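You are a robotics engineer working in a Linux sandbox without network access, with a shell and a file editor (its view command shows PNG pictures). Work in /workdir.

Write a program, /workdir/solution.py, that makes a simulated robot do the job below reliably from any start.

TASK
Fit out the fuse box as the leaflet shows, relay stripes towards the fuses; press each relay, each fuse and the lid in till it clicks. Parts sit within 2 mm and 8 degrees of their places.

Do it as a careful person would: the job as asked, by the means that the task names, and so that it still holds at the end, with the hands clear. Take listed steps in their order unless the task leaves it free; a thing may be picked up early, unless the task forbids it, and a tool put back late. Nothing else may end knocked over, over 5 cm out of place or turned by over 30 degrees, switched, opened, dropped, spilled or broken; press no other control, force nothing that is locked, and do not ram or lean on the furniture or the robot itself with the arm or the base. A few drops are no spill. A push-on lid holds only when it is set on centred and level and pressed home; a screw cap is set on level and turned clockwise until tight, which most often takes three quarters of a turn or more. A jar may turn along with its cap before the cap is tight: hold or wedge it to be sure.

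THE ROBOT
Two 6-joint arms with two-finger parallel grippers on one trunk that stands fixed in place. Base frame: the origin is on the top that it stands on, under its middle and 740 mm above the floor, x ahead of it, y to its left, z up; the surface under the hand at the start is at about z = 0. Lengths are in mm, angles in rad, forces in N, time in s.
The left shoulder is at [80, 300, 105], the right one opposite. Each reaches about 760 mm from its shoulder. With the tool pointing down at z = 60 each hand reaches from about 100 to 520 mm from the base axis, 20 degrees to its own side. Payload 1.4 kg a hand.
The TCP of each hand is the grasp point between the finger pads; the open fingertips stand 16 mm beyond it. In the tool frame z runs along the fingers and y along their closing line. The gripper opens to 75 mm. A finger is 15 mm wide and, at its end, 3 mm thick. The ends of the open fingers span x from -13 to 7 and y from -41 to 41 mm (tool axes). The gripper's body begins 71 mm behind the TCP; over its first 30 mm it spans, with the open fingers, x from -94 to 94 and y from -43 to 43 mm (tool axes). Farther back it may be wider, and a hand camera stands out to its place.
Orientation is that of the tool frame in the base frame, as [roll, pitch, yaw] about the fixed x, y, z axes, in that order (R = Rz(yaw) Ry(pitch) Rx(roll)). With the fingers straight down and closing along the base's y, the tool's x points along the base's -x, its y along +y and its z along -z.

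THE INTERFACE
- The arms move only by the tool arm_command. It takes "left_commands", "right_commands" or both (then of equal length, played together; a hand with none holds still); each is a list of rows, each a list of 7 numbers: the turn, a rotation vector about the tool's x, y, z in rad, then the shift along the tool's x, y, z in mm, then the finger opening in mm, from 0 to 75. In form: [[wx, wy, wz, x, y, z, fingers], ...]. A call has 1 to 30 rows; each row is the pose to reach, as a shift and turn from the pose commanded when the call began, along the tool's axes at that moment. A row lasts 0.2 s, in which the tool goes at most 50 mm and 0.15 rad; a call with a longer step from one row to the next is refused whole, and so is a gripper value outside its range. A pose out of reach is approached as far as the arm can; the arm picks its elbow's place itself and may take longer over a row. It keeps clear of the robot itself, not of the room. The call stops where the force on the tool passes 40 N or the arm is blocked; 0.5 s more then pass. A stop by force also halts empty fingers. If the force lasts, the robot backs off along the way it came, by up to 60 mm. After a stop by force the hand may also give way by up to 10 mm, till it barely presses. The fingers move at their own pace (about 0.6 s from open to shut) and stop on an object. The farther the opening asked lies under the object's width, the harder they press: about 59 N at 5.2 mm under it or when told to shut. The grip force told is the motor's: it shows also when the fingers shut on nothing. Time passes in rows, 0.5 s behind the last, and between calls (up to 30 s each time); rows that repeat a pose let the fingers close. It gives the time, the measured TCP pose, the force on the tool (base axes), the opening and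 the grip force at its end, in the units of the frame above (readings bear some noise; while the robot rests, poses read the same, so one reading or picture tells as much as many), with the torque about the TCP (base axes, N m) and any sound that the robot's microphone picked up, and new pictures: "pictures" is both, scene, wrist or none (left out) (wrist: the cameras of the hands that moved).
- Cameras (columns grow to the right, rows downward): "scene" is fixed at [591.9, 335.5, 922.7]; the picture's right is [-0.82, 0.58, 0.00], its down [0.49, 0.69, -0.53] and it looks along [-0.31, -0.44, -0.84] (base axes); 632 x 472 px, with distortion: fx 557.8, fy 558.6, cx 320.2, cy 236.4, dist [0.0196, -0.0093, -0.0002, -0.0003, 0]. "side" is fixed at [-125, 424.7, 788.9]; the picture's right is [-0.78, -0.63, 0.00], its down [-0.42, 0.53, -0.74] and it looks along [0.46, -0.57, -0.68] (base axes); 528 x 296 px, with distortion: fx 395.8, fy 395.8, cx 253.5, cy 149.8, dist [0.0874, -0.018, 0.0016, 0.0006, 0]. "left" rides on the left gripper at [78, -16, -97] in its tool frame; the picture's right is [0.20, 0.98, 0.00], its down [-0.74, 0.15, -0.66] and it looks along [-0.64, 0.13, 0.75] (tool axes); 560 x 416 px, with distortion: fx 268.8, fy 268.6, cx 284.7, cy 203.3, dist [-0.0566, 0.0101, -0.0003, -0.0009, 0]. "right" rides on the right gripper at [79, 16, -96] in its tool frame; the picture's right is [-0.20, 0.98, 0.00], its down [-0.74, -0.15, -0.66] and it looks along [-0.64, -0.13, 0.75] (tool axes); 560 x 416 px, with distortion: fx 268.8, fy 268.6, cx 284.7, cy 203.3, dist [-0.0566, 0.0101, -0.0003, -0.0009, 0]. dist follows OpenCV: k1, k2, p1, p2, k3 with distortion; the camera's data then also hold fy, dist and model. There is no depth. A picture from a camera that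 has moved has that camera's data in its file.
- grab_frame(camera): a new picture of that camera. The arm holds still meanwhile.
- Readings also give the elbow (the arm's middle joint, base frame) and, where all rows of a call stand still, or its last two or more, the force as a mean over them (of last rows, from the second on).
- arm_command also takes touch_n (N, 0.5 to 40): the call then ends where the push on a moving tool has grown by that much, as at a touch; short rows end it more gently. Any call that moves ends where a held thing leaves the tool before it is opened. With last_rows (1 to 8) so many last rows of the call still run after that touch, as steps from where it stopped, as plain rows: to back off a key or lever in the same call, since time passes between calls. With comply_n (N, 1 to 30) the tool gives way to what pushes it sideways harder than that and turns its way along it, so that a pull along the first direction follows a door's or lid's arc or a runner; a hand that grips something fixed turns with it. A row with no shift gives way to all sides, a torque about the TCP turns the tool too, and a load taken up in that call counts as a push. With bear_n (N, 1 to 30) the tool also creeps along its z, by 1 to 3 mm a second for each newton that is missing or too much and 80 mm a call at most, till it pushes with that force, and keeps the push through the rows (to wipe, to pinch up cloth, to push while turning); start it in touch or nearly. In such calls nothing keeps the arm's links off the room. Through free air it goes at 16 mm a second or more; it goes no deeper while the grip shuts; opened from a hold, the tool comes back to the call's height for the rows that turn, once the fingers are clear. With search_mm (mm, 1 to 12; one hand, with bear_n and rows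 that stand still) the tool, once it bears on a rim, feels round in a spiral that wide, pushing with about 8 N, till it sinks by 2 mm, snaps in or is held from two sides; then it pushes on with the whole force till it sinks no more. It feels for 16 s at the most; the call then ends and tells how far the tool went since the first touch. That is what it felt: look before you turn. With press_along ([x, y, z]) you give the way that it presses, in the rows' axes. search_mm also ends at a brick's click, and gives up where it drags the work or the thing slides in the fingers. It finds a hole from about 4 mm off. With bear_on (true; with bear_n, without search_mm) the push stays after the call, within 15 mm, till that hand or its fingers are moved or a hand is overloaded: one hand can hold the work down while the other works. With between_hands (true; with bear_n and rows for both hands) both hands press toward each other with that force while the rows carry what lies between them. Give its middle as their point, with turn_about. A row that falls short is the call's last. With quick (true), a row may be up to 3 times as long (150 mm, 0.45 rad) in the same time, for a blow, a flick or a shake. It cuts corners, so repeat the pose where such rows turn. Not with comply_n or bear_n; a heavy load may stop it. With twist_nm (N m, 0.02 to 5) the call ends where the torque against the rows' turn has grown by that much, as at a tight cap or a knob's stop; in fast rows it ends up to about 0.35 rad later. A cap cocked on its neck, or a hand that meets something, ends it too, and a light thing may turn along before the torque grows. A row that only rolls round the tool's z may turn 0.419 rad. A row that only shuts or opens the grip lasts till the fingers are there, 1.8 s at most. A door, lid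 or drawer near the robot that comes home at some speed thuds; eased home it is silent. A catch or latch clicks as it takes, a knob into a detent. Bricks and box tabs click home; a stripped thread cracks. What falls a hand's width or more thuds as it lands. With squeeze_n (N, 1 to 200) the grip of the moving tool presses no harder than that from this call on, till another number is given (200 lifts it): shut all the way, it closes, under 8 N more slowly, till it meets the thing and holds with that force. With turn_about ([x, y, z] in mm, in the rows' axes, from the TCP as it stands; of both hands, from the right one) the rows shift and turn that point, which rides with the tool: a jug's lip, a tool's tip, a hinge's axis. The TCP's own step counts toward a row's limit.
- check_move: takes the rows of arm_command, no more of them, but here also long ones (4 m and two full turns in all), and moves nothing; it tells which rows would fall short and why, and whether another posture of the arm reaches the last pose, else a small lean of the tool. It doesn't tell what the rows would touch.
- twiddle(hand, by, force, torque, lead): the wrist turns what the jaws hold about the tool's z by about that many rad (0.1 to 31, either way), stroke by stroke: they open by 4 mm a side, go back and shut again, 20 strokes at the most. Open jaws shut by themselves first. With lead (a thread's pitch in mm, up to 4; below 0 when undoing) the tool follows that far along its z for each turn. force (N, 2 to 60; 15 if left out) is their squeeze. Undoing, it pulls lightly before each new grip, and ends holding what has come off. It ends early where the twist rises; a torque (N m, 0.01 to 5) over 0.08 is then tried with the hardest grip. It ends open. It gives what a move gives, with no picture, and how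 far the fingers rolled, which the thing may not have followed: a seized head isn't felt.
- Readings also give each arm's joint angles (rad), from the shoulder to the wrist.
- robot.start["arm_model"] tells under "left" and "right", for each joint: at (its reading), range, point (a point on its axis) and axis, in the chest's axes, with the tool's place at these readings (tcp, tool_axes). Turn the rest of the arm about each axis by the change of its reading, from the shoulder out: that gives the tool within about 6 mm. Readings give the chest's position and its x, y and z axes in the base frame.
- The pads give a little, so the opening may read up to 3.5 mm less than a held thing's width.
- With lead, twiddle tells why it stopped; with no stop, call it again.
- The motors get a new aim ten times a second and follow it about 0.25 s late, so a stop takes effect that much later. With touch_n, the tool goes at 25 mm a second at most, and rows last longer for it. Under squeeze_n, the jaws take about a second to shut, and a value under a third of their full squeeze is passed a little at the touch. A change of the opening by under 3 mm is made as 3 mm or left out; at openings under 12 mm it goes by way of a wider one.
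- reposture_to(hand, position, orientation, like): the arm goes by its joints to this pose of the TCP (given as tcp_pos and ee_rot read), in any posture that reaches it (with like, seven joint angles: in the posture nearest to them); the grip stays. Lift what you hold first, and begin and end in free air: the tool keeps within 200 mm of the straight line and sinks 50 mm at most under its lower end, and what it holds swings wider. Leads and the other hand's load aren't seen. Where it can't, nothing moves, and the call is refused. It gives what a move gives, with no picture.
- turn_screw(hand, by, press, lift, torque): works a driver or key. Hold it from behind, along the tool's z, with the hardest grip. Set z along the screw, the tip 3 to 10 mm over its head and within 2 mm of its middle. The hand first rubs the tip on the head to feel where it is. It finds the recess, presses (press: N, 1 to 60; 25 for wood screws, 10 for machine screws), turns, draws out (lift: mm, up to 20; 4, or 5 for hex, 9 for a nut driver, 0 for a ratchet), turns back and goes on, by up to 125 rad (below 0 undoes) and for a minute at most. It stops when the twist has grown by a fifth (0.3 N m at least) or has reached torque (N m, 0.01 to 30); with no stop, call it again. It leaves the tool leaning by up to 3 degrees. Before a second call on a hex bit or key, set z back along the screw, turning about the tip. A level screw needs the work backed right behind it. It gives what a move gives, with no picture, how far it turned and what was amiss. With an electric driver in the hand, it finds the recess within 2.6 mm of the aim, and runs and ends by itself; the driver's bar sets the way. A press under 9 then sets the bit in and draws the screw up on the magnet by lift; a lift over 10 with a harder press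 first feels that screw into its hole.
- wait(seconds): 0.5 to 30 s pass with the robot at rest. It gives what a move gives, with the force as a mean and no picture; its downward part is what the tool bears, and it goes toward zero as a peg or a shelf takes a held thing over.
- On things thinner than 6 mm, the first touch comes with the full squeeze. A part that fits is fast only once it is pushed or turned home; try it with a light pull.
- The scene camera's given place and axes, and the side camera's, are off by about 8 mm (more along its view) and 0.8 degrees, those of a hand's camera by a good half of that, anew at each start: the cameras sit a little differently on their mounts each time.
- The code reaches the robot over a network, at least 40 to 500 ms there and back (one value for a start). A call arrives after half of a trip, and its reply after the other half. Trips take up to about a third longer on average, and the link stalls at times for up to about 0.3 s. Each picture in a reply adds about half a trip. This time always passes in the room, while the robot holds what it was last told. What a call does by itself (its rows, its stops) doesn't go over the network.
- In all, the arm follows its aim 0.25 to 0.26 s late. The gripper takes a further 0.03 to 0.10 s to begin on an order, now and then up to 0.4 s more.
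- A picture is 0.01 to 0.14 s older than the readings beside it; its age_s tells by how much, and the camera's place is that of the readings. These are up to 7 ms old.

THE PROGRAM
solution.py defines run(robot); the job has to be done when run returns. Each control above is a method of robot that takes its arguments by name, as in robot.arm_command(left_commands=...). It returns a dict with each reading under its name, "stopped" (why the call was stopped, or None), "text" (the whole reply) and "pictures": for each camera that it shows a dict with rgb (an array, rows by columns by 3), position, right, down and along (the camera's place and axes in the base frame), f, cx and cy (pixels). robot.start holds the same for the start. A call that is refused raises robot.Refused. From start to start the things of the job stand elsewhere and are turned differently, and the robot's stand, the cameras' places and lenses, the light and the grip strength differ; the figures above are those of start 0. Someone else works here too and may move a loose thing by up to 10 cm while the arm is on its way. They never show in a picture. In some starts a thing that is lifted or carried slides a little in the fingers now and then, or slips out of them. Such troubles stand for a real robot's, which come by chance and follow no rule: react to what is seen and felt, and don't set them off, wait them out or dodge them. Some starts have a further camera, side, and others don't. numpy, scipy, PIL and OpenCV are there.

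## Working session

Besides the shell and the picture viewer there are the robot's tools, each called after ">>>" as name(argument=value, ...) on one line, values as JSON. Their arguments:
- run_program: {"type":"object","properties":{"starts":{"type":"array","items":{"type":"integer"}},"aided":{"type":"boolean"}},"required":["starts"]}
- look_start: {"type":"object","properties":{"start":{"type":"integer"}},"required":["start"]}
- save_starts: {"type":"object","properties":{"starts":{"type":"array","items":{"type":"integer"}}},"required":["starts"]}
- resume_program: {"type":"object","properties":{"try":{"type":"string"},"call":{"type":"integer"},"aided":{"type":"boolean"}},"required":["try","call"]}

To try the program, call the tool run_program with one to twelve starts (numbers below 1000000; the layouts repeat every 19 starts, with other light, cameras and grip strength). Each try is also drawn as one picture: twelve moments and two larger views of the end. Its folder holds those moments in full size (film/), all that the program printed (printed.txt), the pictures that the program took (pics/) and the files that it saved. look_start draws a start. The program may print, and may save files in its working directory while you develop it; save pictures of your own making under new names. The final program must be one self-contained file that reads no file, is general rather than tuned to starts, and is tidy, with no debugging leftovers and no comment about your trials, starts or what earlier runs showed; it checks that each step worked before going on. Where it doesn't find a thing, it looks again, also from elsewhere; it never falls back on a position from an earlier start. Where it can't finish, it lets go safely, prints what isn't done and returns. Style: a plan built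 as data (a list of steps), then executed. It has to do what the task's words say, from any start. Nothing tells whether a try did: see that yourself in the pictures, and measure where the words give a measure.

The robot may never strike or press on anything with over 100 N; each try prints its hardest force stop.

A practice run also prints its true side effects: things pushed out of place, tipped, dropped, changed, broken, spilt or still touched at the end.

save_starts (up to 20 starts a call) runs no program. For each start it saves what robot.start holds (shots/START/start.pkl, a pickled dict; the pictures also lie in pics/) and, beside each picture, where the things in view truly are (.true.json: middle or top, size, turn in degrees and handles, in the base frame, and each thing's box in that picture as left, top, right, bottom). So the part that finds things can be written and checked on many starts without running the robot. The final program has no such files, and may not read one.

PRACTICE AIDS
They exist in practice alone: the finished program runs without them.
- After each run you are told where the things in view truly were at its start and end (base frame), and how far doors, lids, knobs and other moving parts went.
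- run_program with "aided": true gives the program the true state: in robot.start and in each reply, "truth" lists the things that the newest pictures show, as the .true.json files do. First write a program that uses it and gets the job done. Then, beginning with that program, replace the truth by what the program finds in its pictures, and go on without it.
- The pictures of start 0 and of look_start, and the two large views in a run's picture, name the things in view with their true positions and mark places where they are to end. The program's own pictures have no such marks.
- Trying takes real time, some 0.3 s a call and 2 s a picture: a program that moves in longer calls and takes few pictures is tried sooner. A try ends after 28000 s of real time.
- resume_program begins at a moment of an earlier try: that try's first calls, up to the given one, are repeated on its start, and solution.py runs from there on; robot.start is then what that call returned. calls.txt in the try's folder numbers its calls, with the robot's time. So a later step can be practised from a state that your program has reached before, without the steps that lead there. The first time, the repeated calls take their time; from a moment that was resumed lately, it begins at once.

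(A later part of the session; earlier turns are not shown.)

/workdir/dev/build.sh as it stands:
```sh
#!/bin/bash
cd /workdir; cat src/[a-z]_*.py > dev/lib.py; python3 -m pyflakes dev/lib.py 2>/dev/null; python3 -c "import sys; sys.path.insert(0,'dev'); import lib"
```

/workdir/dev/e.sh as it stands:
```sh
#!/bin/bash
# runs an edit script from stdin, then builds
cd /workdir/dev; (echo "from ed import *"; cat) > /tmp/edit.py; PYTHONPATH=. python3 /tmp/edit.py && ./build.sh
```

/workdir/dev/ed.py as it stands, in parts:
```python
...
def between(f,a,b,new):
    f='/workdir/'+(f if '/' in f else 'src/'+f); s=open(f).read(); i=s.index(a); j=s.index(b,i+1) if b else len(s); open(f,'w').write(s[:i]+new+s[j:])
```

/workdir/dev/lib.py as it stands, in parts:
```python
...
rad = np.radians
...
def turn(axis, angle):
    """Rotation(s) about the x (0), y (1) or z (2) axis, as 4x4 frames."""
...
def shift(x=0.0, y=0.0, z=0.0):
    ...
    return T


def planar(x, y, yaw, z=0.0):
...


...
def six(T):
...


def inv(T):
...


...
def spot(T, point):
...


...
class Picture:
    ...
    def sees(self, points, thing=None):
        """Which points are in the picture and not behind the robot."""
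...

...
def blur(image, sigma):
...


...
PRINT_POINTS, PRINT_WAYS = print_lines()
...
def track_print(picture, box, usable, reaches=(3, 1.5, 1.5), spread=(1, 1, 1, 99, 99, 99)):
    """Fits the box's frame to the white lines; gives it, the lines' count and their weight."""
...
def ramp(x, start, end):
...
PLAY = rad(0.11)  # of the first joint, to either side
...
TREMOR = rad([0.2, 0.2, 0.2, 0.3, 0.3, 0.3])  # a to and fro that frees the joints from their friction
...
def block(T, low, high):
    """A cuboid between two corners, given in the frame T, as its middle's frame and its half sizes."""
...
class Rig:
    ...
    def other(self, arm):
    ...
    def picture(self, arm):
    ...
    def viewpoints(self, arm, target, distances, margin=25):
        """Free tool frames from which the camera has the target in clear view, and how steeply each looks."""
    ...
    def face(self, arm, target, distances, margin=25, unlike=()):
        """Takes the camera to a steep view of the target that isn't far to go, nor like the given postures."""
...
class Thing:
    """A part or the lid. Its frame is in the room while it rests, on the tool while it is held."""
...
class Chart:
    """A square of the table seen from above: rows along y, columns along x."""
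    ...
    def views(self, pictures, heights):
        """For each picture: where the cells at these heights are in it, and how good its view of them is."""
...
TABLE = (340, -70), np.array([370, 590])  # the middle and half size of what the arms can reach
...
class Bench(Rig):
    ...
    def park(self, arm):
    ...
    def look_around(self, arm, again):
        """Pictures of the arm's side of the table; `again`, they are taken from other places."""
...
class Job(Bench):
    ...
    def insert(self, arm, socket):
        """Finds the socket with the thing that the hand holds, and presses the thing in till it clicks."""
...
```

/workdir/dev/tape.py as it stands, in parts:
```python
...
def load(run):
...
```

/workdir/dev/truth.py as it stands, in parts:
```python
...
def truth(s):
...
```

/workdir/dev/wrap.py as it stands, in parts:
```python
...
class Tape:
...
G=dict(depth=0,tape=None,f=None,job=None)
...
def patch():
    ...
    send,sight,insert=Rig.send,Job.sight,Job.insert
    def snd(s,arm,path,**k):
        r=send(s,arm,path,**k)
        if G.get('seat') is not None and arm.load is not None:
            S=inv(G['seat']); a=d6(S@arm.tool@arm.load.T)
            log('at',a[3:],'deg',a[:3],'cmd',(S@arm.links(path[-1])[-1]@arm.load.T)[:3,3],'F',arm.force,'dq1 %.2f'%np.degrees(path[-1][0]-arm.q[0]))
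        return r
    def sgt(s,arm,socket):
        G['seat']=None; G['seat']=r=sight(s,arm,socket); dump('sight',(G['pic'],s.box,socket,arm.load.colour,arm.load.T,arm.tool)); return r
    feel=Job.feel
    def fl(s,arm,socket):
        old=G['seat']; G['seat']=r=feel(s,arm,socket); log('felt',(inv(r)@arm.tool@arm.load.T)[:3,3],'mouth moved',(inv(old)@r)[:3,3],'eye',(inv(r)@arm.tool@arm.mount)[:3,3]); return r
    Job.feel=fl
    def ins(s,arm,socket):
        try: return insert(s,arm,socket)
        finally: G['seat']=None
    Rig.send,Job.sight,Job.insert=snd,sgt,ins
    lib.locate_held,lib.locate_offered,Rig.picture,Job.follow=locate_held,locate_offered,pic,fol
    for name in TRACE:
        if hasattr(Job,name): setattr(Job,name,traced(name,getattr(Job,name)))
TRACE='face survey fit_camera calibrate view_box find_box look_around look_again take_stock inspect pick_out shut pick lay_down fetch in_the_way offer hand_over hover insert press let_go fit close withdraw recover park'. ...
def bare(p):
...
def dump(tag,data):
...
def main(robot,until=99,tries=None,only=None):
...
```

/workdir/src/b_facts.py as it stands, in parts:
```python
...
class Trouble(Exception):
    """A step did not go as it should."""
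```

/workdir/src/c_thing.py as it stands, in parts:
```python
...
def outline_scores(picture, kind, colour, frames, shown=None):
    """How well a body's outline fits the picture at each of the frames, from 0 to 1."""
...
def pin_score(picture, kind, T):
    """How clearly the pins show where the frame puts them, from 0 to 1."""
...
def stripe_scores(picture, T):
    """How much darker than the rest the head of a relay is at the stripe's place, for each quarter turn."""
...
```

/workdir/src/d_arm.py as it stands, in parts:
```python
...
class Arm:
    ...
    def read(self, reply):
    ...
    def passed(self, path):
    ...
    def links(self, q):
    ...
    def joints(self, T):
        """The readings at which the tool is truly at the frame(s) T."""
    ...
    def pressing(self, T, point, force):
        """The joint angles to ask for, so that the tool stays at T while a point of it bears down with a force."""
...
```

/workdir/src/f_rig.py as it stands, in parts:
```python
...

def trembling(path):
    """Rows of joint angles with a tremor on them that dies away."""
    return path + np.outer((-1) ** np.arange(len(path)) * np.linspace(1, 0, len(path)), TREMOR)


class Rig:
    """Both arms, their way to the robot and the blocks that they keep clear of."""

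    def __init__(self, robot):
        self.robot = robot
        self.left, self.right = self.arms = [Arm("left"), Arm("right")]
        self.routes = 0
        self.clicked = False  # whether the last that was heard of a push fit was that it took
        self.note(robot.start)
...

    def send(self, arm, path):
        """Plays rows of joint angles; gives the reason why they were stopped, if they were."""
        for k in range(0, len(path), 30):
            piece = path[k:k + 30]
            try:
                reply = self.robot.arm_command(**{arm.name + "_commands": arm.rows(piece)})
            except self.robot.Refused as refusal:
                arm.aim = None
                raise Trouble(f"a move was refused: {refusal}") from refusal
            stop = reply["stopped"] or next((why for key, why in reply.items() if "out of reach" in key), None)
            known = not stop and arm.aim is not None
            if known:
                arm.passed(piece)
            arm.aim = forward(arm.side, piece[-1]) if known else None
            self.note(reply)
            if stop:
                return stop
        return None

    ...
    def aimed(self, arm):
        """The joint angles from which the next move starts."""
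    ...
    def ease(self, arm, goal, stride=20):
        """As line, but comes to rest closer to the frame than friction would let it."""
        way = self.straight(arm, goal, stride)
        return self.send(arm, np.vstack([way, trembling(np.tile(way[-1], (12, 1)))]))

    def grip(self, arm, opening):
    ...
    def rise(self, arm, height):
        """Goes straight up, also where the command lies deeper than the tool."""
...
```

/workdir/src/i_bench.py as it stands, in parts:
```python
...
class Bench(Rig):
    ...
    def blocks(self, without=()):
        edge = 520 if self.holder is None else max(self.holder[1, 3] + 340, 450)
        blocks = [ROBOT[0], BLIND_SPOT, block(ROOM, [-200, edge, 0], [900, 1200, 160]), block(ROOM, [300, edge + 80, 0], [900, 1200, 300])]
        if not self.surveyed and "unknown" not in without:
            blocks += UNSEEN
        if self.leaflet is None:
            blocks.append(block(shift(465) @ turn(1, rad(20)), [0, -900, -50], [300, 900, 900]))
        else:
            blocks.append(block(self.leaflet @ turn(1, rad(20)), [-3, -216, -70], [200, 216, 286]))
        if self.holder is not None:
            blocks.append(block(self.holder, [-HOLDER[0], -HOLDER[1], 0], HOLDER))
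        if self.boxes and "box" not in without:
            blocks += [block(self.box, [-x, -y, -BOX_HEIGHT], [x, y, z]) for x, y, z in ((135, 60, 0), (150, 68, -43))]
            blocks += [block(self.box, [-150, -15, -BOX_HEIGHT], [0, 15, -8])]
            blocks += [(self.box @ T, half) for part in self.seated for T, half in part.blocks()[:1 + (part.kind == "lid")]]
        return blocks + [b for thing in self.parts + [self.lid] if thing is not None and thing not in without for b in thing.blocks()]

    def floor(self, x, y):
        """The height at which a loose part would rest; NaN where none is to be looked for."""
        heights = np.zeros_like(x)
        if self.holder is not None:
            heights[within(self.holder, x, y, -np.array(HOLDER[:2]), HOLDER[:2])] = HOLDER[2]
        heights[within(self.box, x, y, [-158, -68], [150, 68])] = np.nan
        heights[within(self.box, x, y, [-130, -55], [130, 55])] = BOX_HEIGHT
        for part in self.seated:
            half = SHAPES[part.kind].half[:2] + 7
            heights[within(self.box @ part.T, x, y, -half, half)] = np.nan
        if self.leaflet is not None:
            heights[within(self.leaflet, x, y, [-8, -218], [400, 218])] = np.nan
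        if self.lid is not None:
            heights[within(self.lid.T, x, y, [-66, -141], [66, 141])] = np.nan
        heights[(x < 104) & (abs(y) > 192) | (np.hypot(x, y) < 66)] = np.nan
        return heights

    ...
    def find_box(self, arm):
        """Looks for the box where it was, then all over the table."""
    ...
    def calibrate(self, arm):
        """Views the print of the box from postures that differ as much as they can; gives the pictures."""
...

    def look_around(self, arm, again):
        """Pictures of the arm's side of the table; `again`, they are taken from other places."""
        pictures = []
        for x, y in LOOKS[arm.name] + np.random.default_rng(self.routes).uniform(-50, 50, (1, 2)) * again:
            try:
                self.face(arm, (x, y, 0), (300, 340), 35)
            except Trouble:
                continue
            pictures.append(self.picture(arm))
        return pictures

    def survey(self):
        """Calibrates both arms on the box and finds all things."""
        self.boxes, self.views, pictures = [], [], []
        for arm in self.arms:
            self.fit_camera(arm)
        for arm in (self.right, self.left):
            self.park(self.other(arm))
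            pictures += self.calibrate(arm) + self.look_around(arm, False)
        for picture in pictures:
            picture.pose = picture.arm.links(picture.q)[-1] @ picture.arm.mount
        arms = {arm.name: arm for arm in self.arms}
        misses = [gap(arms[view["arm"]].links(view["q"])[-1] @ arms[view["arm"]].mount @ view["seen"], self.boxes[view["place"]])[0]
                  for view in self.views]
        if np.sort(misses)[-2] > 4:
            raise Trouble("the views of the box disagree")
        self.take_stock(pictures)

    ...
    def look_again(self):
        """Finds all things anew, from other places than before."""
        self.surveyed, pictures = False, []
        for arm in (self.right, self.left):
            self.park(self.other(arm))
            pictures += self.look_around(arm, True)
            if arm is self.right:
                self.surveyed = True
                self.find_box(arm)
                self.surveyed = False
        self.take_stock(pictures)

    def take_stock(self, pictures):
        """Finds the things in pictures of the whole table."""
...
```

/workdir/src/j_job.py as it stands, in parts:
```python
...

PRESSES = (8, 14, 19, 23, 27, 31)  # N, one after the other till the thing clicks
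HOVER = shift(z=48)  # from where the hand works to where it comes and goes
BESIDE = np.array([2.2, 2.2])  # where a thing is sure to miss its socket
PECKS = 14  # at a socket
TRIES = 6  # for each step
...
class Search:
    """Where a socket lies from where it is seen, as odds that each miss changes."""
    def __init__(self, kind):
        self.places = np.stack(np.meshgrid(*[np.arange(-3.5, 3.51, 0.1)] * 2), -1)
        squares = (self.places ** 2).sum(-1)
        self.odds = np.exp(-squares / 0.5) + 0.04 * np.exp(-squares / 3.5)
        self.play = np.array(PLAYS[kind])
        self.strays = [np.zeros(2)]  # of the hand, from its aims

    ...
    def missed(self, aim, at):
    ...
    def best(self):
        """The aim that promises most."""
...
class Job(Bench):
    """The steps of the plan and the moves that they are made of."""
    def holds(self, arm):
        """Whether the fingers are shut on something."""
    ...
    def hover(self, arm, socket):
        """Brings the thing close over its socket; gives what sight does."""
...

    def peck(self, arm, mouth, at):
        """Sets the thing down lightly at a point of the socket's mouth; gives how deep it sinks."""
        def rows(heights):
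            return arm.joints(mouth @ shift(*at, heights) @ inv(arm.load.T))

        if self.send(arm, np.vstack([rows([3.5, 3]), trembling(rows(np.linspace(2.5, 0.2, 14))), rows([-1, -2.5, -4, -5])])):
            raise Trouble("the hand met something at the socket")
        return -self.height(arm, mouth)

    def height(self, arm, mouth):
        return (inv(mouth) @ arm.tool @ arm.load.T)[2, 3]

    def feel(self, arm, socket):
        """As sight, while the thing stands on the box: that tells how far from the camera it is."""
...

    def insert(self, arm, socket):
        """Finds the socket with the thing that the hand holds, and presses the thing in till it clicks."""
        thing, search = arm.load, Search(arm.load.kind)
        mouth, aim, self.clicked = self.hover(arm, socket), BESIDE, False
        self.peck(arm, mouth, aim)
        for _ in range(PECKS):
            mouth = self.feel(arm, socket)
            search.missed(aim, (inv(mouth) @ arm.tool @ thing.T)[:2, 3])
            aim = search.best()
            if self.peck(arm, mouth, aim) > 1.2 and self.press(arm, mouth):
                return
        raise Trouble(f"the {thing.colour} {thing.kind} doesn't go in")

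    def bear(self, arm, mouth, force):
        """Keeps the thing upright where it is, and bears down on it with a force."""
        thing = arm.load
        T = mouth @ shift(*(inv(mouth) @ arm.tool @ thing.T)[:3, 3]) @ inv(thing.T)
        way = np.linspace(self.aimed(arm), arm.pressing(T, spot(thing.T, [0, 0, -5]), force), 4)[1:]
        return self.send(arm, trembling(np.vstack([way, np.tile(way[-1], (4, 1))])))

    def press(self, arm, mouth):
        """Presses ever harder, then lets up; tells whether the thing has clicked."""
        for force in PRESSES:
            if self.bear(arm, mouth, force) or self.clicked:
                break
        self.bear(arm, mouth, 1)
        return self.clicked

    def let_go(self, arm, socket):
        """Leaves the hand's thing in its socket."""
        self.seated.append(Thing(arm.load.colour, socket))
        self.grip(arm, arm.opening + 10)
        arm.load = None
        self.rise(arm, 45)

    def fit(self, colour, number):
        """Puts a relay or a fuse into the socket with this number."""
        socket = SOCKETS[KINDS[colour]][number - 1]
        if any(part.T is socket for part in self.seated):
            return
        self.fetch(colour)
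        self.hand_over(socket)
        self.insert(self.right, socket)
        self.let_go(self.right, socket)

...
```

```bash
cd /workdir; cat > /tmp/p.py <<'E'
import sys,pickle,glob; sys.path.insert(0,'dev')
from lib import *
np.set_printoptions(precision=2,suppress=True,linewidth=200)
run=sys.argv[1]; lo,hi=int(sys.argv[2]),int(sys.argv[3])
st=sorted(glob.glob(f'runs/{run}/d/*state*'))
k,n,job=pickle.load(open([s for s in st if int(s.split('/')[-1][:4])<=lo][-1],'rb')); R=job.right
tape=[]; f=open(f'runs/{run}/tape.pkl','rb')
while True:
    try: tape.append(pickle.load(f))
    except EOFError: break
tape={t[0]:t for t in tape}
prev=None
for fn in sorted(glob.glob(f'runs/{run}/d/*sight*')):
    n=int(fn.split('/')[-1][:4])
    if not lo<=n<=hi: continue
    p,box,socket,colour,T,tool=pickle.load(open(fn,'rb'))
    R.q=p.q; R.lag=0; R.load=Thing(colour,T)
    us=p.sees(PRINT_POINTS,box)
    b,c,_=track_print(p,box,us,(5,3,1.5),np.r_[rad([0.4]*3),[2]*3])
    # true tool in the room, given the box
    true=box@inv(b)@tool; mid=spot(T,[0,0,0])
    d=spot(true,mid)-spot(R.tool,mid); P=spot(true,mid)-[60,-300,0]; r=np.hypot(*P[:2]); u=P[:2]/r; t=np.array([-u[1],u[0]])
    print(n,c,'tang deg %.2f'%np.degrees(d[:2]@t/r),'rad %.2f z %.2f'%(d[:2]@u,d[2]),'q1 %.2f'%np.degrees(p.q[0]),'dq1 %.2f'%(0 if prev is None else np.degrees(p.q[0]-prev)),'seen',(inv(box@socket)@true@T)[:3,3], 'T',six(T)[3:])
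    prev=p.q[0]
E
python3 /tmp/p.py 028_start0 360 445
```

```text
365 254 tang deg 0.10 rad -0.37 z -0.26 q1 44.00 dq1 0.00 seen [-1.89  1.15 60.47] T [-0.17 -0.12 27.89]
367 217 tang deg 0.02 rad -0.51 z -0.36 q1 44.18 dq1 0.18 seen [-0.48  0.19 20.09] T [-0.33  0.   27.84]
369 212 tang deg 0.10 rad -0.56 z -0.33 q1 43.34 dq1 -0.85 seen [2.56 3.47 9.28] T [-0.25 -0.29 27.93]
371 205 tang deg -0.16 rad -0.35 z -0.08 q1 43.56 dq1 0.23 seen [1.05 4.09 8.54] T [-0.23 -0.2  28.07]
373 202 tang deg -0.18 rad -0.43 z -0.16 q1 43.63 dq1 0.07 seen [0.99 4.27 8.57] T [-0.26 -0.24 28.08]
375 203 tang deg -0.07 rad -0.37 z -0.23 q1 43.82 dq1 0.19 seen [-0.41  3.54  9.24] T [-0.18 -0.38 27.98]
377 203 tang deg -0.06 rad -0.40 z -0.33 q1 43.77 dq1 -0.06 seen [-0.28  3.29  9.25] T [-0.12 -0.43 27.95]
379 202 tang deg 0.01 rad -0.57 z -0.27 q1 43.63 dq1 -0.13 seen [0.9  2.54 8.77] T [-0.08 -0.46 27.9 ]
381 201 tang deg 0.12 rad -0.37 z -0.10 q1 43.42 dq1 -0.21 seen [0.97 2.82 8.87] T [-0.07 -0.46 27.76]
383 203 tang deg -0.05 rad -0.33 z -0.01 q1 43.45 dq1 0.03 seen [0.42 3.3  9.44] T [-0.02 -0.55 27.71]
385 200 tang deg -0.09 rad -0.53 z -0.07 q1 43.65 dq1 0.20 seen [0.26 2.12 9.49] T [-0.01 -0.61 27.68]
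387 202 tang deg -0.04 rad -0.56 z -0.16 q1 43.43 dq1 -0.22 seen [0.38 2.16 9.53] T [ 0.01 -0.63 27.64]
389 200 tang deg 0.10 rad -0.66 z -0.17 q1 43.03 dq1 -0.40 seen [1.69 2.39 9.02] T [-0.2  -0.44 27.7 ]
391 199 tang deg -0.11 rad -0.41 z -0.27 q1 43.38 dq1 0.36 seen [0.88 2.53 9.11] T [ 0.02 -0.62 27.56]
393 199 tang deg -0.08 rad -0.48 z -0.15 q1 43.60 dq1 0.21 seen [-1.57  1.91  9.44] T [-0.01 -0.08 27.73]
395 202 tang deg -0.00 rad -0.70 z -0.31 q1 43.54 dq1 -0.06 seen [-0.24  1.94  9.84] T [ 0.06 -0.58 27.42]
431 249 tang deg 0.19 rad -0.67 z -0.25 q1 44.86 dq1 1.32 seen [-0.86  0.69 57.5 ] T [ 0.86  0.22 27.02]
433 222 tang deg 0.04 rad -0.55 z -0.36 q1 45.01 dq1 0.14 seen [ 0.28 -0.34 21.45] T [ 1.23  0.32 26.05]
435 207 tang deg 0.05 rad -0.72 z -0.21 q1 44.29 dq1 -0.72 seen [ 2.9   3.23 10.57] T [ 1.27  0.23 26.23]
437 206 tang deg -0.07 rad -0.44 z -0.06 q1 44.75 dq1 0.46 seen [0.78 2.62 9.75] T [ 1.19  0.4  26.5 ]
439 204 tang deg -0.09 rad -0.77 z -0.09 q1 45.06 dq1 0.32 seen [-0.24  2.23 10.53] T [ 1.17  0.19 26.38]
441 205 tang deg -0.11 rad -0.62 z -0.14 q1 45.11 dq1 0.04 seen [0.48 1.95 9.81] T [ 1.17  0.19 26.39]
443 204 tang deg 0.09 rad -0.61 z -0.11 q1 44.50 dq1 -0.60 seen [0.79 2.63 9.93] T [ 1.14  0.34 26.38]
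```

```bash
cd /workdir; dev/e.sh <<'E'
between('f_rig.py','def trembling(','class Rig:','')
sub('f_rig.py','''    def send(self, arm, path):
        """Plays rows of joint angles; gives the reason why they were stopped, if they were."""
        for k in range(0, len(path), 30):
            piece = path[k:k + 30]
            try:
                reply = self.robot.arm_command(**{arm.name + "_commands": arm.rows(piece)})''','''    def send(self, arm, path, trembling=0, then=()):
        """Plays rows of joint angles; gives the reason why they were stopped, if they were.

        A tremor that dies away is laid on the last so many rows; the rows `then` follow these.
        """
        swings = np.r_[np.zeros(len(path) - trembling), np.linspace(1, 0, trembling), np.zeros(len(then))]
        path = np.vstack([path, *then])
        shaken = path + np.outer(swings * (-1) ** np.arange(len(path)), TREMOR)
        for k in range(0, len(path), 30):
            piece = shaken[k:k + 30]
            try:
                reply = self.robot.arm_command(**{arm.name + "_commands": arm.rows(piece)})''')
sub('f_rig.py','arm.passed(piece)','arm.passed(path[k:k + 30])')
sub('f_rig.py','np.vstack([way, trembling(np.tile(way[-1], (12, 1)))]))','np.vstack([way, np.tile(way[-1], (12, 1))]), 12)')
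between('j_job.py','    def peck(self','    def height(','''    def peck(self, arm, mouth, at):
        """Sets the thing down lightly at a point of the socket's mouth, the first joint's play taken up to one side."""
        def rows(heights):
            return arm.joints(mouth @ shift(*at, heights) @ inv(arm.load.T))

        aside = rows([2, 3.5, 3.5])
        aside[1:, 0] -= 6 * PLAY
        if self.send(arm, aside) or self.send(arm, rows(np.r_[3, 3, np.linspace(2.5, 0.2, 14)]), 14, rows([-1, -2.5, -4, -5])):
            raise Trouble("the hand met something at the socket")

''')
between('j_job.py','    def insert(self','    def fit(self','''    def insert(self, arm, socket):
        """Finds the socket with the thing that the hand holds, and presses the thing in till it clicks."""
        thing, self.clicked = arm.load, False
        for _ in range(2):
            search = Search(thing.kind)
            self.peck(arm, self.hover(arm, socket), BESIDE)
            mouth = self.feel(arm, socket)
            for _ in range(PECKS):
                aim = search.best()
                self.peck(arm, mouth, aim)
                if self.press(arm, mouth):
                    break
                mouth = self.feel(arm, socket)
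                search.missed(aim, (inv(mouth) @ arm.tool @ thing.T)[:2, 3])
            if self.clicked:
                return
            self.rise(arm, 45)
        raise Trouble(f"the {thing.colour} {thing.kind} doesn't go in")

    def bear(self, arm, mouth, force):
        """Keeps the thing upright where it is, and bears down on it with a force."""
        thing = arm.load
        T = mouth @ shift(*(inv(mouth) @ arm.tool @ thing.T)[:3, 3]) @ inv(thing.T)
        way = np.linspace(self.aimed(arm), arm.pressing(T, spot(thing.T, [0, 0, -5]), force), 4)[1:]
        return self.send(arm, np.vstack([way, np.tile(way[-1], (4, 1))]), 7)

    def press(self, arm, mouth):
        """Presses ever harder till the thing clicks, if it sinks in at all, and lets up; tells whether it sank in."""
        for force in PRESSES:
            stop = self.bear(arm, mouth, force)
            sunk = self.clicked or self.height(arm, mouth) < -1.3 - 0.08 * force
            if stop or self.clicked or not sunk or not self.holds(arm):
                break
        self.bear(arm, mouth, 2)
        if self.clicked:
            self.bear(arm, mouth, 0)
        return sunk

    def let_go(self, arm, socket):
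        """Leaves the hand's thing in its socket."""
        self.seated.append(Thing(arm.load.colour, socket))
        self.grip(arm, arm.opening + 10)
        arm.load = None
        self.rise(arm, 45)

''')
sub('j_job.py','PRESSES = (8, 14, 19, 23, 27, 31)','PRESSES = (9, 15, 20, 24, 28, 32)')
sub('j_job.py','PECKS = 14','PECKS = 10')
sub('j_job.py','self.strays = [np.zeros(2)]','self.strays = [np.zeros(2)] * 2')
sub('dev/wrap.py','''def snd(s,arm,path,**k):
        r=send(s,arm,path,**k)''','''def snd(s,arm,path,*aa,**k):
        r=send(s,arm,path,*aa,**k)''')
sub('dev/wrap.py',"'cmd',(S@arm.links(path[-1])[-1]@arm.load.T)[:3,3],'F',arm.force,'dq1 %.2f'%np.degrees(path[-1][0]-arm.q[0]))","'F',arm.force)")
sub('dev/wrap.py',"(inv(old)@r)[:3,3],'eye',(inv(r)@arm.tool@arm.mount)[:3,3])","(inv(old)@r)[:3,3])")
sub('dev/wrap.py',"insert press","insert peck")
sub('dev/wrap.py',"    Job.feel=fl\n","""    Job.feel=fl
    lp=Job.loose_parts
    def loose(s,pictures,chart):
        r=lp(s,pictures,chart); dump('loose',(pictures,chart.corner,[(p.colour,p.T,p.fit) for p in r],s.holder,s.box,G['tape'].truth)); return r
    Job.loose_parts=loose
""")
E
cat dev/fake.py | head -50; cat dev/truth.py | head -40
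```

```text
"""A truth-built scene for offline planning."""
from dat import *
class Fake:
    Refused=KeyError
    def __init__(s,n): s.start=pickle.load(open(f'/workdir/shots/{n}/start.pkl','rb'))
class F(Rig):
    def __init__(s,n):
        super().__init__(Fake(n)); T=truth.truth(n); b=truth.thing(n,'fuse box'); s.box=planar(*b['centre'][:2],rad(b['yaw']),50); s.parts=[]
        for t in T:
            if t['name'].endswith(('fuse','relay')):
                c,k=t['name'].split(); flat=t['tilt']>45
                s.parts.append(Thing(c,planar(*t['centre'][:2],rad(t['yaw']),0 if flat else 20)@(shift(-5.7)@rests(k)['flat'] if flat else np.eye(4))))
                if c=='orange': s.holder=planar(t['centre'][0]+30,t['centre'][1]-22.5,0)
        b=truth.thing(n,'clear lid'); s.lid=Thing('black',planar(*b['centre'][:2],rad(b['yaw']+90),57))
        s.leaf=planar(s.holder[0,3]+175,s.holder[1,3]-283,0)
        for a in s.arms: a.q=np.array(PARK[a.name])
    def blocks(s,without=()):
        B=[block(np.eye(4),[-250,-25,0],[25,25,900]),block(np.eye(4),[-45,-45,0],[45,45,70]),block(s.leaf@turn(1,rad(20)),[0,-210,-40],[200,210,282]),block(s.holder,[-122.5,-95,0],[122.5,95,20]),
          block(s.box,[-135,-60,-50],[135,60,0]),block(s.box,[-150,-68,-50],[150,68,-43]),block(s.box,[-150,-15,-50],[0,15,-8])]+[block(shift(60,y),[-36,-101,0],[36,101,5]) for y in (-300,300)]
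        return B+[b for p in s.parts+[s.lid] if p not in without for b in p.blocks()]
import json,glob
def truth(s):
    T={}
    for f in glob.glob(f'/workdir/shots/{s%19}/pics/*.true.json'):
        for t in json.load(open(f))['things']: T[(t['name'],tuple(t['centre']))]=t
    return list(T.values())
def thing(s,n): return next((t for t in truth(s) if t['name']==n),None)
```

```bash
cd /workdir; cat > dev/t_cover.py <<'E'
import sys,pickle; sys.path.insert(0,'/workdir/dev')
from lib import *
import lib, truth
st=pickle.load(open('/workdir/shots/0/start.pkl','rb'))
class Rb:
    Refused=KeyError; start=st
    def grab_frame(s,camera): return {'pictures':{camera:st['pictures'][camera]}}
class J(Job):
    def travel(s,arm,goal,margin=14,then=None): arm.q=arm.joints(goal)
j=J(Rb()); j.boxes=[planar(300,-150,0,50)]
pics=[]
for arm in (j.right,j.left):
    j.park(j.other(arm))
    p=j.look_around(arm,False); print(arm.name,len(p),[x.pose[:3,3].round().tolist() for x in p]); pics+=p
ch=Chart(*TABLE,5); best=np.zeros(ch.x.shape); cnt=best*0
for p,at,w in ch.views(pics,10):
    w=cv2.erode(w,np.ones((7,7))); best=np.maximum(best,w); cnt+=w>0.03
im=np.dstack([np.clip(best,0,1)**.5*255,np.clip(cnt,0,3)*80,cnt*0]).astype(np.uint8); im=cv2.resize(im,None,fx=3,fy=3,interpolation=0)
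low=[]
for s in range(19):
    for t in truth.truth(s):
        if t['name'].endswith(('fuse','relay','lid')):
            c=(np.array(t['centre'][:2])-ch.corner)/5; cv2.circle(im,tuple((c*3+1.5).astype(int)),2,(255,255,255),-1)
            i,k=c.round().astype(int)
            if best[k,i]<0.12: low.append((s,t['name'],t['centre'][:2],round(best[k,i],2)))
print(low)
cv2.imwrite('/workdir/v/a.png',np.rot90(im,1)[:,::-1])
E
python3 dev/t_cover.py
```

```text
right 3 [[277.0, -155.0, 295.0], [390.0, -426.0, 294.0], [427.0, -160.0, 334.0]]
left 4 [[356.0, 133.0, 298.0], [246.0, 285.0, 291.0], [392.0, 341.0, 316.0], [367.0, 116.0, 308.0]]
[(2, 'green fuse', [55.0, 98.0], np.float64(0.05)), (2, 'grey relay', [387.0, 272.0], np.float64(0.0)), (3, 'blue fuse', [170.0, 380.0], np.float64(0.0)), (3, 'grey relay', [387.0, 272.0], np.float64(0.0)), (4, 'green fuse', [101.0, 29.0], np.float64(0.07)), (4, 'grey relay', [168.0, 291.0], np.float64(0.05)), (5, 'red fuse', [103.0, 162.0], np.float64(0.09)), (5, 'clear lid', [311.0, -519.0], np.float64(0.0)), (6, 'red fuse', [34.0, 132.0], np.float64(0.04)), (7, 'red fuse', [126.0, 47.0], np.float64(0.1)), (9, 'yellow fuse', [112.0, -34.0], np.float64(0.05)), (10, 'yellow fuse', [65.0, 141.0], np.float64(0.05)), (10, 'yellow fuse', [83.0, -5.0], np.float64(0.04)), (11, 'red fuse', [611.0, 184.0], np.float64(0.0)), (11, 'blue fuse', [92.0, 142.0], np.float64(0.08)), (11, 'red fuse', [415.0, 293.0], np.float64(0.0)), (12, 'green fuse', [387.0, 284.0], np.float64(0.0)), (12, 'red fuse', [146.0, -9.0], np.float64(0.09)), (13, 'red fuse', [128.0, 5.0], np.float64(0.08)), (13, 'yellow fuse', [146.0, 286.0], np.float64(0.0)), (15, 'yellow fuse', [98.0, 65.0], np.float64(0.07)), (15, 'teal relay', [417.0, 266.0], np.float64(0.0)), (16, 'red fuse',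 [77.0, 61.0], np.float64(0.06)), (17, 'green fuse', [118.0, 28.0], np.float64(0.08)), (18, 'red fuse', [188.0, 407.0], np.float64(0.0)), (18, 'grey relay', [387.0, 272.0], np.float64(0.0))]
```

View /workdir/v/a.png

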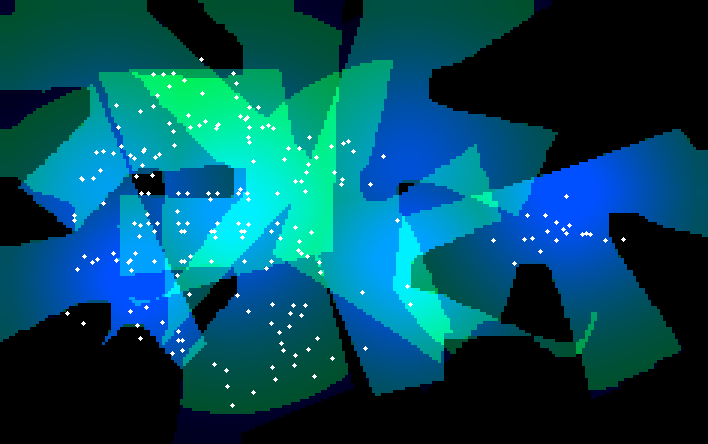

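```bash
cd /workdir; dev/e.sh <<'E'
between('i_bench.py','    def look_around(','    def survey(','''    def look_around(self, arm, pictures):
        """Adds to the pictures till they show what can be seen of the arm's side of the table."""
        chart, fresh = Chart(*TABLE, 10), pictures
        x, y = chart.x, chart.y
        blind = np.float32((x > 25) & (y > -560) & (y < 440) & (y * arm.side < 0) & (np.hypot(x - 80, abs(y) - 260) < 545 - 120 * (y < -200)))
        blind *= (np.hypot(x, y) > 75) & ((x > 120) | (abs(y) < 190))
        blind *= np.random.default_rng(self.routes).uniform(0.7, 1, x.shape)
        for _ in range(12):
            for _, _, worth in chart.views(fresh, 10):
                blind *= ramp(cv2.erode(worth, np.ones((3, 3))), 0.25, 0.06)
            wants, fresh = blur(blind, 4) * (blind > 0.3), []
            if wants.max() < 0.03:
                break
            target = np.array([x.flat[wants.argmax()], y.flat[wants.argmax()], 0])
            try:
                self.face(arm, target, (250, 300, 350), 25)
                fresh.append(self.picture(arm))
            except Trouble:
                blind[np.hypot(x - target[0], y - target[1]) < 45] = 0
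            blind[np.hypot(x - target[0], y - target[1]) < 25] = 0
            pictures += fresh

''')
sub('i_bench.py','''            pictures += self.calibrate(arm) + self.look_around(arm, False)
''','''            pictures += self.calibrate(arm)
            self.look_around(arm, pictures)
''')
sub('i_bench.py','pictures += self.look_around(arm, True)','self.look_around(arm, pictures)')
sub('dev/t_cover.py',"p=j.look_around(arm,False); print(arm.name,len(p),[x.pose[:3,3].round().tolist() for x in p]); pics+=p","n=len(pics); j.look_around(arm,pics); print(arm.name,[x.pose[:3,3].round().tolist() for x in pics[n:]])")
E
time python3 dev/t_cover.py
```

```text
right [[294.0, -150.0, 248.0], [288.0, -421.0, 248.0], [405.0, -236.0, 248.0], [162.0, -35.0, 248.0], [408.0, -373.0, 248.0], [173.0, -496.0, 248.0], [435.0, -62.0, 344.0], [225.0, -196.0, 245.0], [245.0, -516.0, 298.0], [209.0, -81.0, 295.0]]
left [[360.0, 285.0, 344.0], [192.0, 413.0, 245.0], [56.0, 102.0, 245.0], [324.0, 358.0, 286.0], [451.0, 136.0, 298.0]]
[(1, 'red fuse', [120.0, 232.0], np.float64(0.1)), (7, 'yellow fuse', [142.0, 216.0], np.float64(0.11)), (7, 'green fuse', [575.0, 213.0], np.float64(0.12)), (9, 'red fuse', [142.0, 222.0], np.float64(0.12)), (11, 'red fuse', [611.0, 184.0], np.float64(0.03)), (13, 'yellow fuse', [146.0, 286.0], np.float64(0.0)), (14, 'yellow fuse', [587.0, 231.0], np.float64(0.11)), (15, 'green fuse', [126.0, 215.0], np.float64(0.09)), (18, 'yellow fuse', [585.0, 248.0], np.float64(0.12))]
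real	0m3.042s
user	0m2.659s
sys	0m0.561s
```

View /workdir/v/a.png

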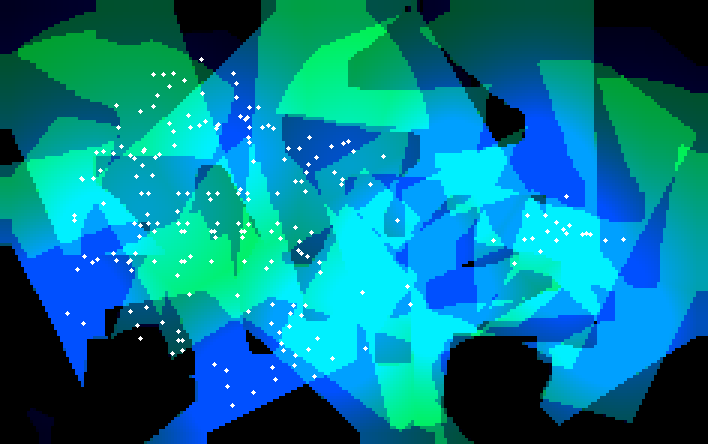

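```bash
cd /workdir; cat > /tmp/p.py <<'E'
exec(open('/workdir/dev/t_cover.py').read().split('pics=[]')[0])
for arm in j.arms:
  j.park(j.other(arm))
  for sv in (False,True):
    j.surveyed=sv
    for t in ((146,286,0),(120,232,0),(611,184,0),(170,380,0)):
        f,s=j.viewpoints(arm,np.array(t,float),(200,250,300,350),25)
        print(arm.name,sv,t,len(f),s.max() if len(s) else None)
E
python3 /tmp/p.py
```

```text
left False (146, 286, 0) 0 None
left False (120, 232, 0) 0 None
left False (611, 184, 0) 0 None
left False (170, 380, 0) 0 None
left True (146, 286, 0) 0 None
left True (120, 232, 0) 0 None
left True (611, 184, 0) 0 None
left True (170, 380, 0) 23 0.9933750106591381
right False (146, 286, 0) 42 0.9825456083809161
right False (120, 232, 0) 51 0.9825456083809161
right False (611, 184, 0) 0 None
right False (170, 380, 0) 3 0.8579920546453786
right True (146, 286, 0) 64 0.9825456083809161
right True (120, 232, 0) 102 0.993358408608079
right True (611, 184, 0) 0 None
right True (170, 380, 0) 5 0.8579920546453786
```

```bash
cd /workdir; dev/e.sh <<'E'
sub('i_bench.py','''        if self.leaflet is None:
            blocks.append(block(shift(465) @ turn(1, rad(20)), [0, -900, -50], [300, 900, 900]))
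        else:
            blocks.append(block(self.leaflet @ turn(1, rad(20)), [-3, -216, -70], [200, 216, 286]))
''','''        if self.leaflet is not None:
            blocks.append(block(self.leaflet @ turn(1, rad(20)), [-3, -216, -70], [200, 216, 286]))
        elif "unknown" not in without:
            blocks.append(block(shift(465) @ turn(1, rad(20)), [0, -900, -50], [300, 900, 900]))
''')
sub('i_bench.py','''        """Adds to the pictures till they show what can be seen of the arm's side of the table."""
        chart, fresh = Chart(*TABLE, 10), pictures
        x, y = chart.x, chart.y
        blind = np.float32((x > 25) & (y > -560) & (y < 440) & (y * arm.side < 0) & (np.hypot(x - 80, abs(y) - 260) < 545 - 120 * (y < -200)))
        blind *= (np.hypot(x, y) > 75) & ((x > 120) | (abs(y) < 190))
        blind *= np.random.default_rng(self.routes).uniform(0.7, 1, x.shape)
        for _ in range(12):
''','''        """Adds to the pictures what the arm can see of the table; the left one keeps to its side."""
        chart, fresh = Chart(*TABLE, 10), pictures
        x, y = chart.x, chart.y
        reach = (np.hypot(x - 80, y - 200) < 550) & (y < 440) | (np.hypot(x - 220, y + 290) < 250)
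        bare = (x > 25) & (np.hypot(x, y) > 75) & ((x > 115) | (abs(y) < 190))
        blind = np.float32(reach & bare & ((y > 0) | (arm is self.right)))
        blind *= np.random.default_rng(self.routes).uniform(0.7, 1, x.shape)
        self.park(self.other(arm))
        for _ in range(14):
''')
sub('i_bench.py','''            pictures += self.calibrate(arm)
            self.look_around(arm, pictures)
''','''            pictures += self.calibrate(arm)
        for arm in self.arms:
            self.look_around(arm, pictures)
''')
between('i_bench.py','        self.surveyed, pictures = False, []','        self.take_stock(pictures)','''        self.surveyed, pictures = False, []
        for arm in self.arms:
            self.look_around(arm, pictures)
        self.surveyed = True
        self.find_box(self.right)
''')
sub('dev/t_cover.py','for arm in (j.right,j.left):','for arm in j.arms:')
E
time python3 dev/t_cover.py; grep -n "rests\|upright" src/*.py | head -20
```

```text
left [[447.0, 230.0, 245.0], [405.0, 122.0, 344.0], [143.0, 95.0, 248.0], [278.0, 361.0, 248.0], [421.0, 173.0, 310.0], [422.0, 400.0, 328.0], [389.0, 195.0, 294.0], [239.0, 91.0, 294.0], [427.0, 77.0, 310.0]]
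right [[347.0, -304.0, 248.0], [243.0, -429.0, 245.0], [114.0, -113.0, 248.0], [320.0, -155.0, 295.0], [407.0, -334.0, 242.0], [177.0, 194.0, 326.0], [233.0, -336.0, 248.0], [195.0, -497.0, 248.0], [301.0, -178.0, 248.0], [110.0, 138.0, 246.0], [203.0, 122.0, 300.0], [431.0, -161.0, 328.0]]
[(13, 'yellow fuse', [146.0, 286.0], np.float64(0.1))]
src/c_thing.py:99:def rests(kind):
src/c_thing.py:103:            "upright": shift(z=PINS[kind]), "inverted": shift(z=tall) @ turn(1, math.pi)}
src/c_thing.py:135:    """The frame of a part that rests in one of the poses near a point of a surface, and how well it fits."""
src/c_thing.py:141:        rest = rests(kind)[pose]
src/g_scene.py:6:    """A part or the lid. Its frame is in the room while it rests, on the tool while it is held."""
src/g_scene.py:151:                poses = ("flat", "sunk") if near[2] == HOLDER[2] else ("flat", "upright") if kind == "relay" else ("flat",)
src/h_plan.py:70:    frames = grounds @ turn(1, raised) @ rests(part.kind)["flat"] @ turn(2, rolled) @ inv(part.T)
src/j_job.py:122:        self.parts.append(Thing(part.colour, planar(*middle[:2], math.atan2(-T[1, 2], -T[0, 2])) @ rests(part.kind)["flat"]))
src/j_job.py:274:        """Keeps the thing upright where it is, and bears down on it with a force."""
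real	0m3.547s
user	0m3.077s
sys	0m0.640s
```

View /workdir/v/a.png

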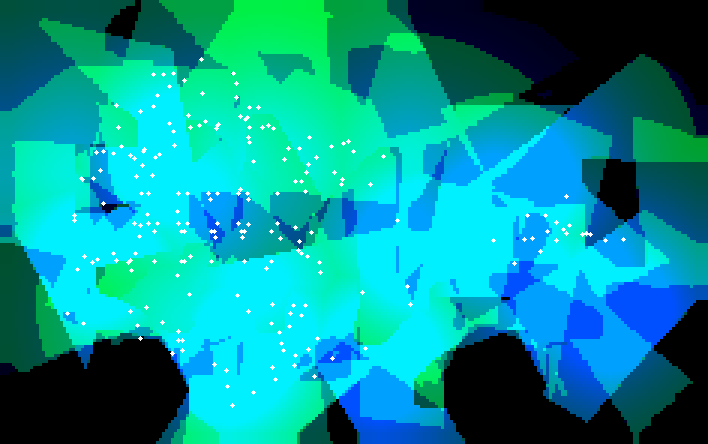

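```bash
cd /workdir; dev/e.sh <<'E'
between('c_thing.py','            if pose == "flat":\n                mark','    _, mark, T = max','''            mark = pin_score(picture, kind, T) if pose == "flat" else 0.3 * (kind != "relay")
            if kind == "relay":
                stripes = stripe_scores(picture, T)
                mark = max(mark, 0.8 * ramp(stripes.max(), 0.05, 0.3))
                T = T @ turn(2, stripes.argmax() * math.pi / 2 * (pose != "flat"))
            score = outline_scores(picture, kind, colour, T[None])[0] + 0.5 * mark - 0.12 * (pose in ("upright", "inverted"))
            found.append((score, mark, T))
''')
E
cat > solution.py <<'E'
import sys
sys.path.insert(0,'/workdir/dev')
import wrap
def run(robot): wrap.main(robot,tries=3)
E
```

```text
(no output)
```

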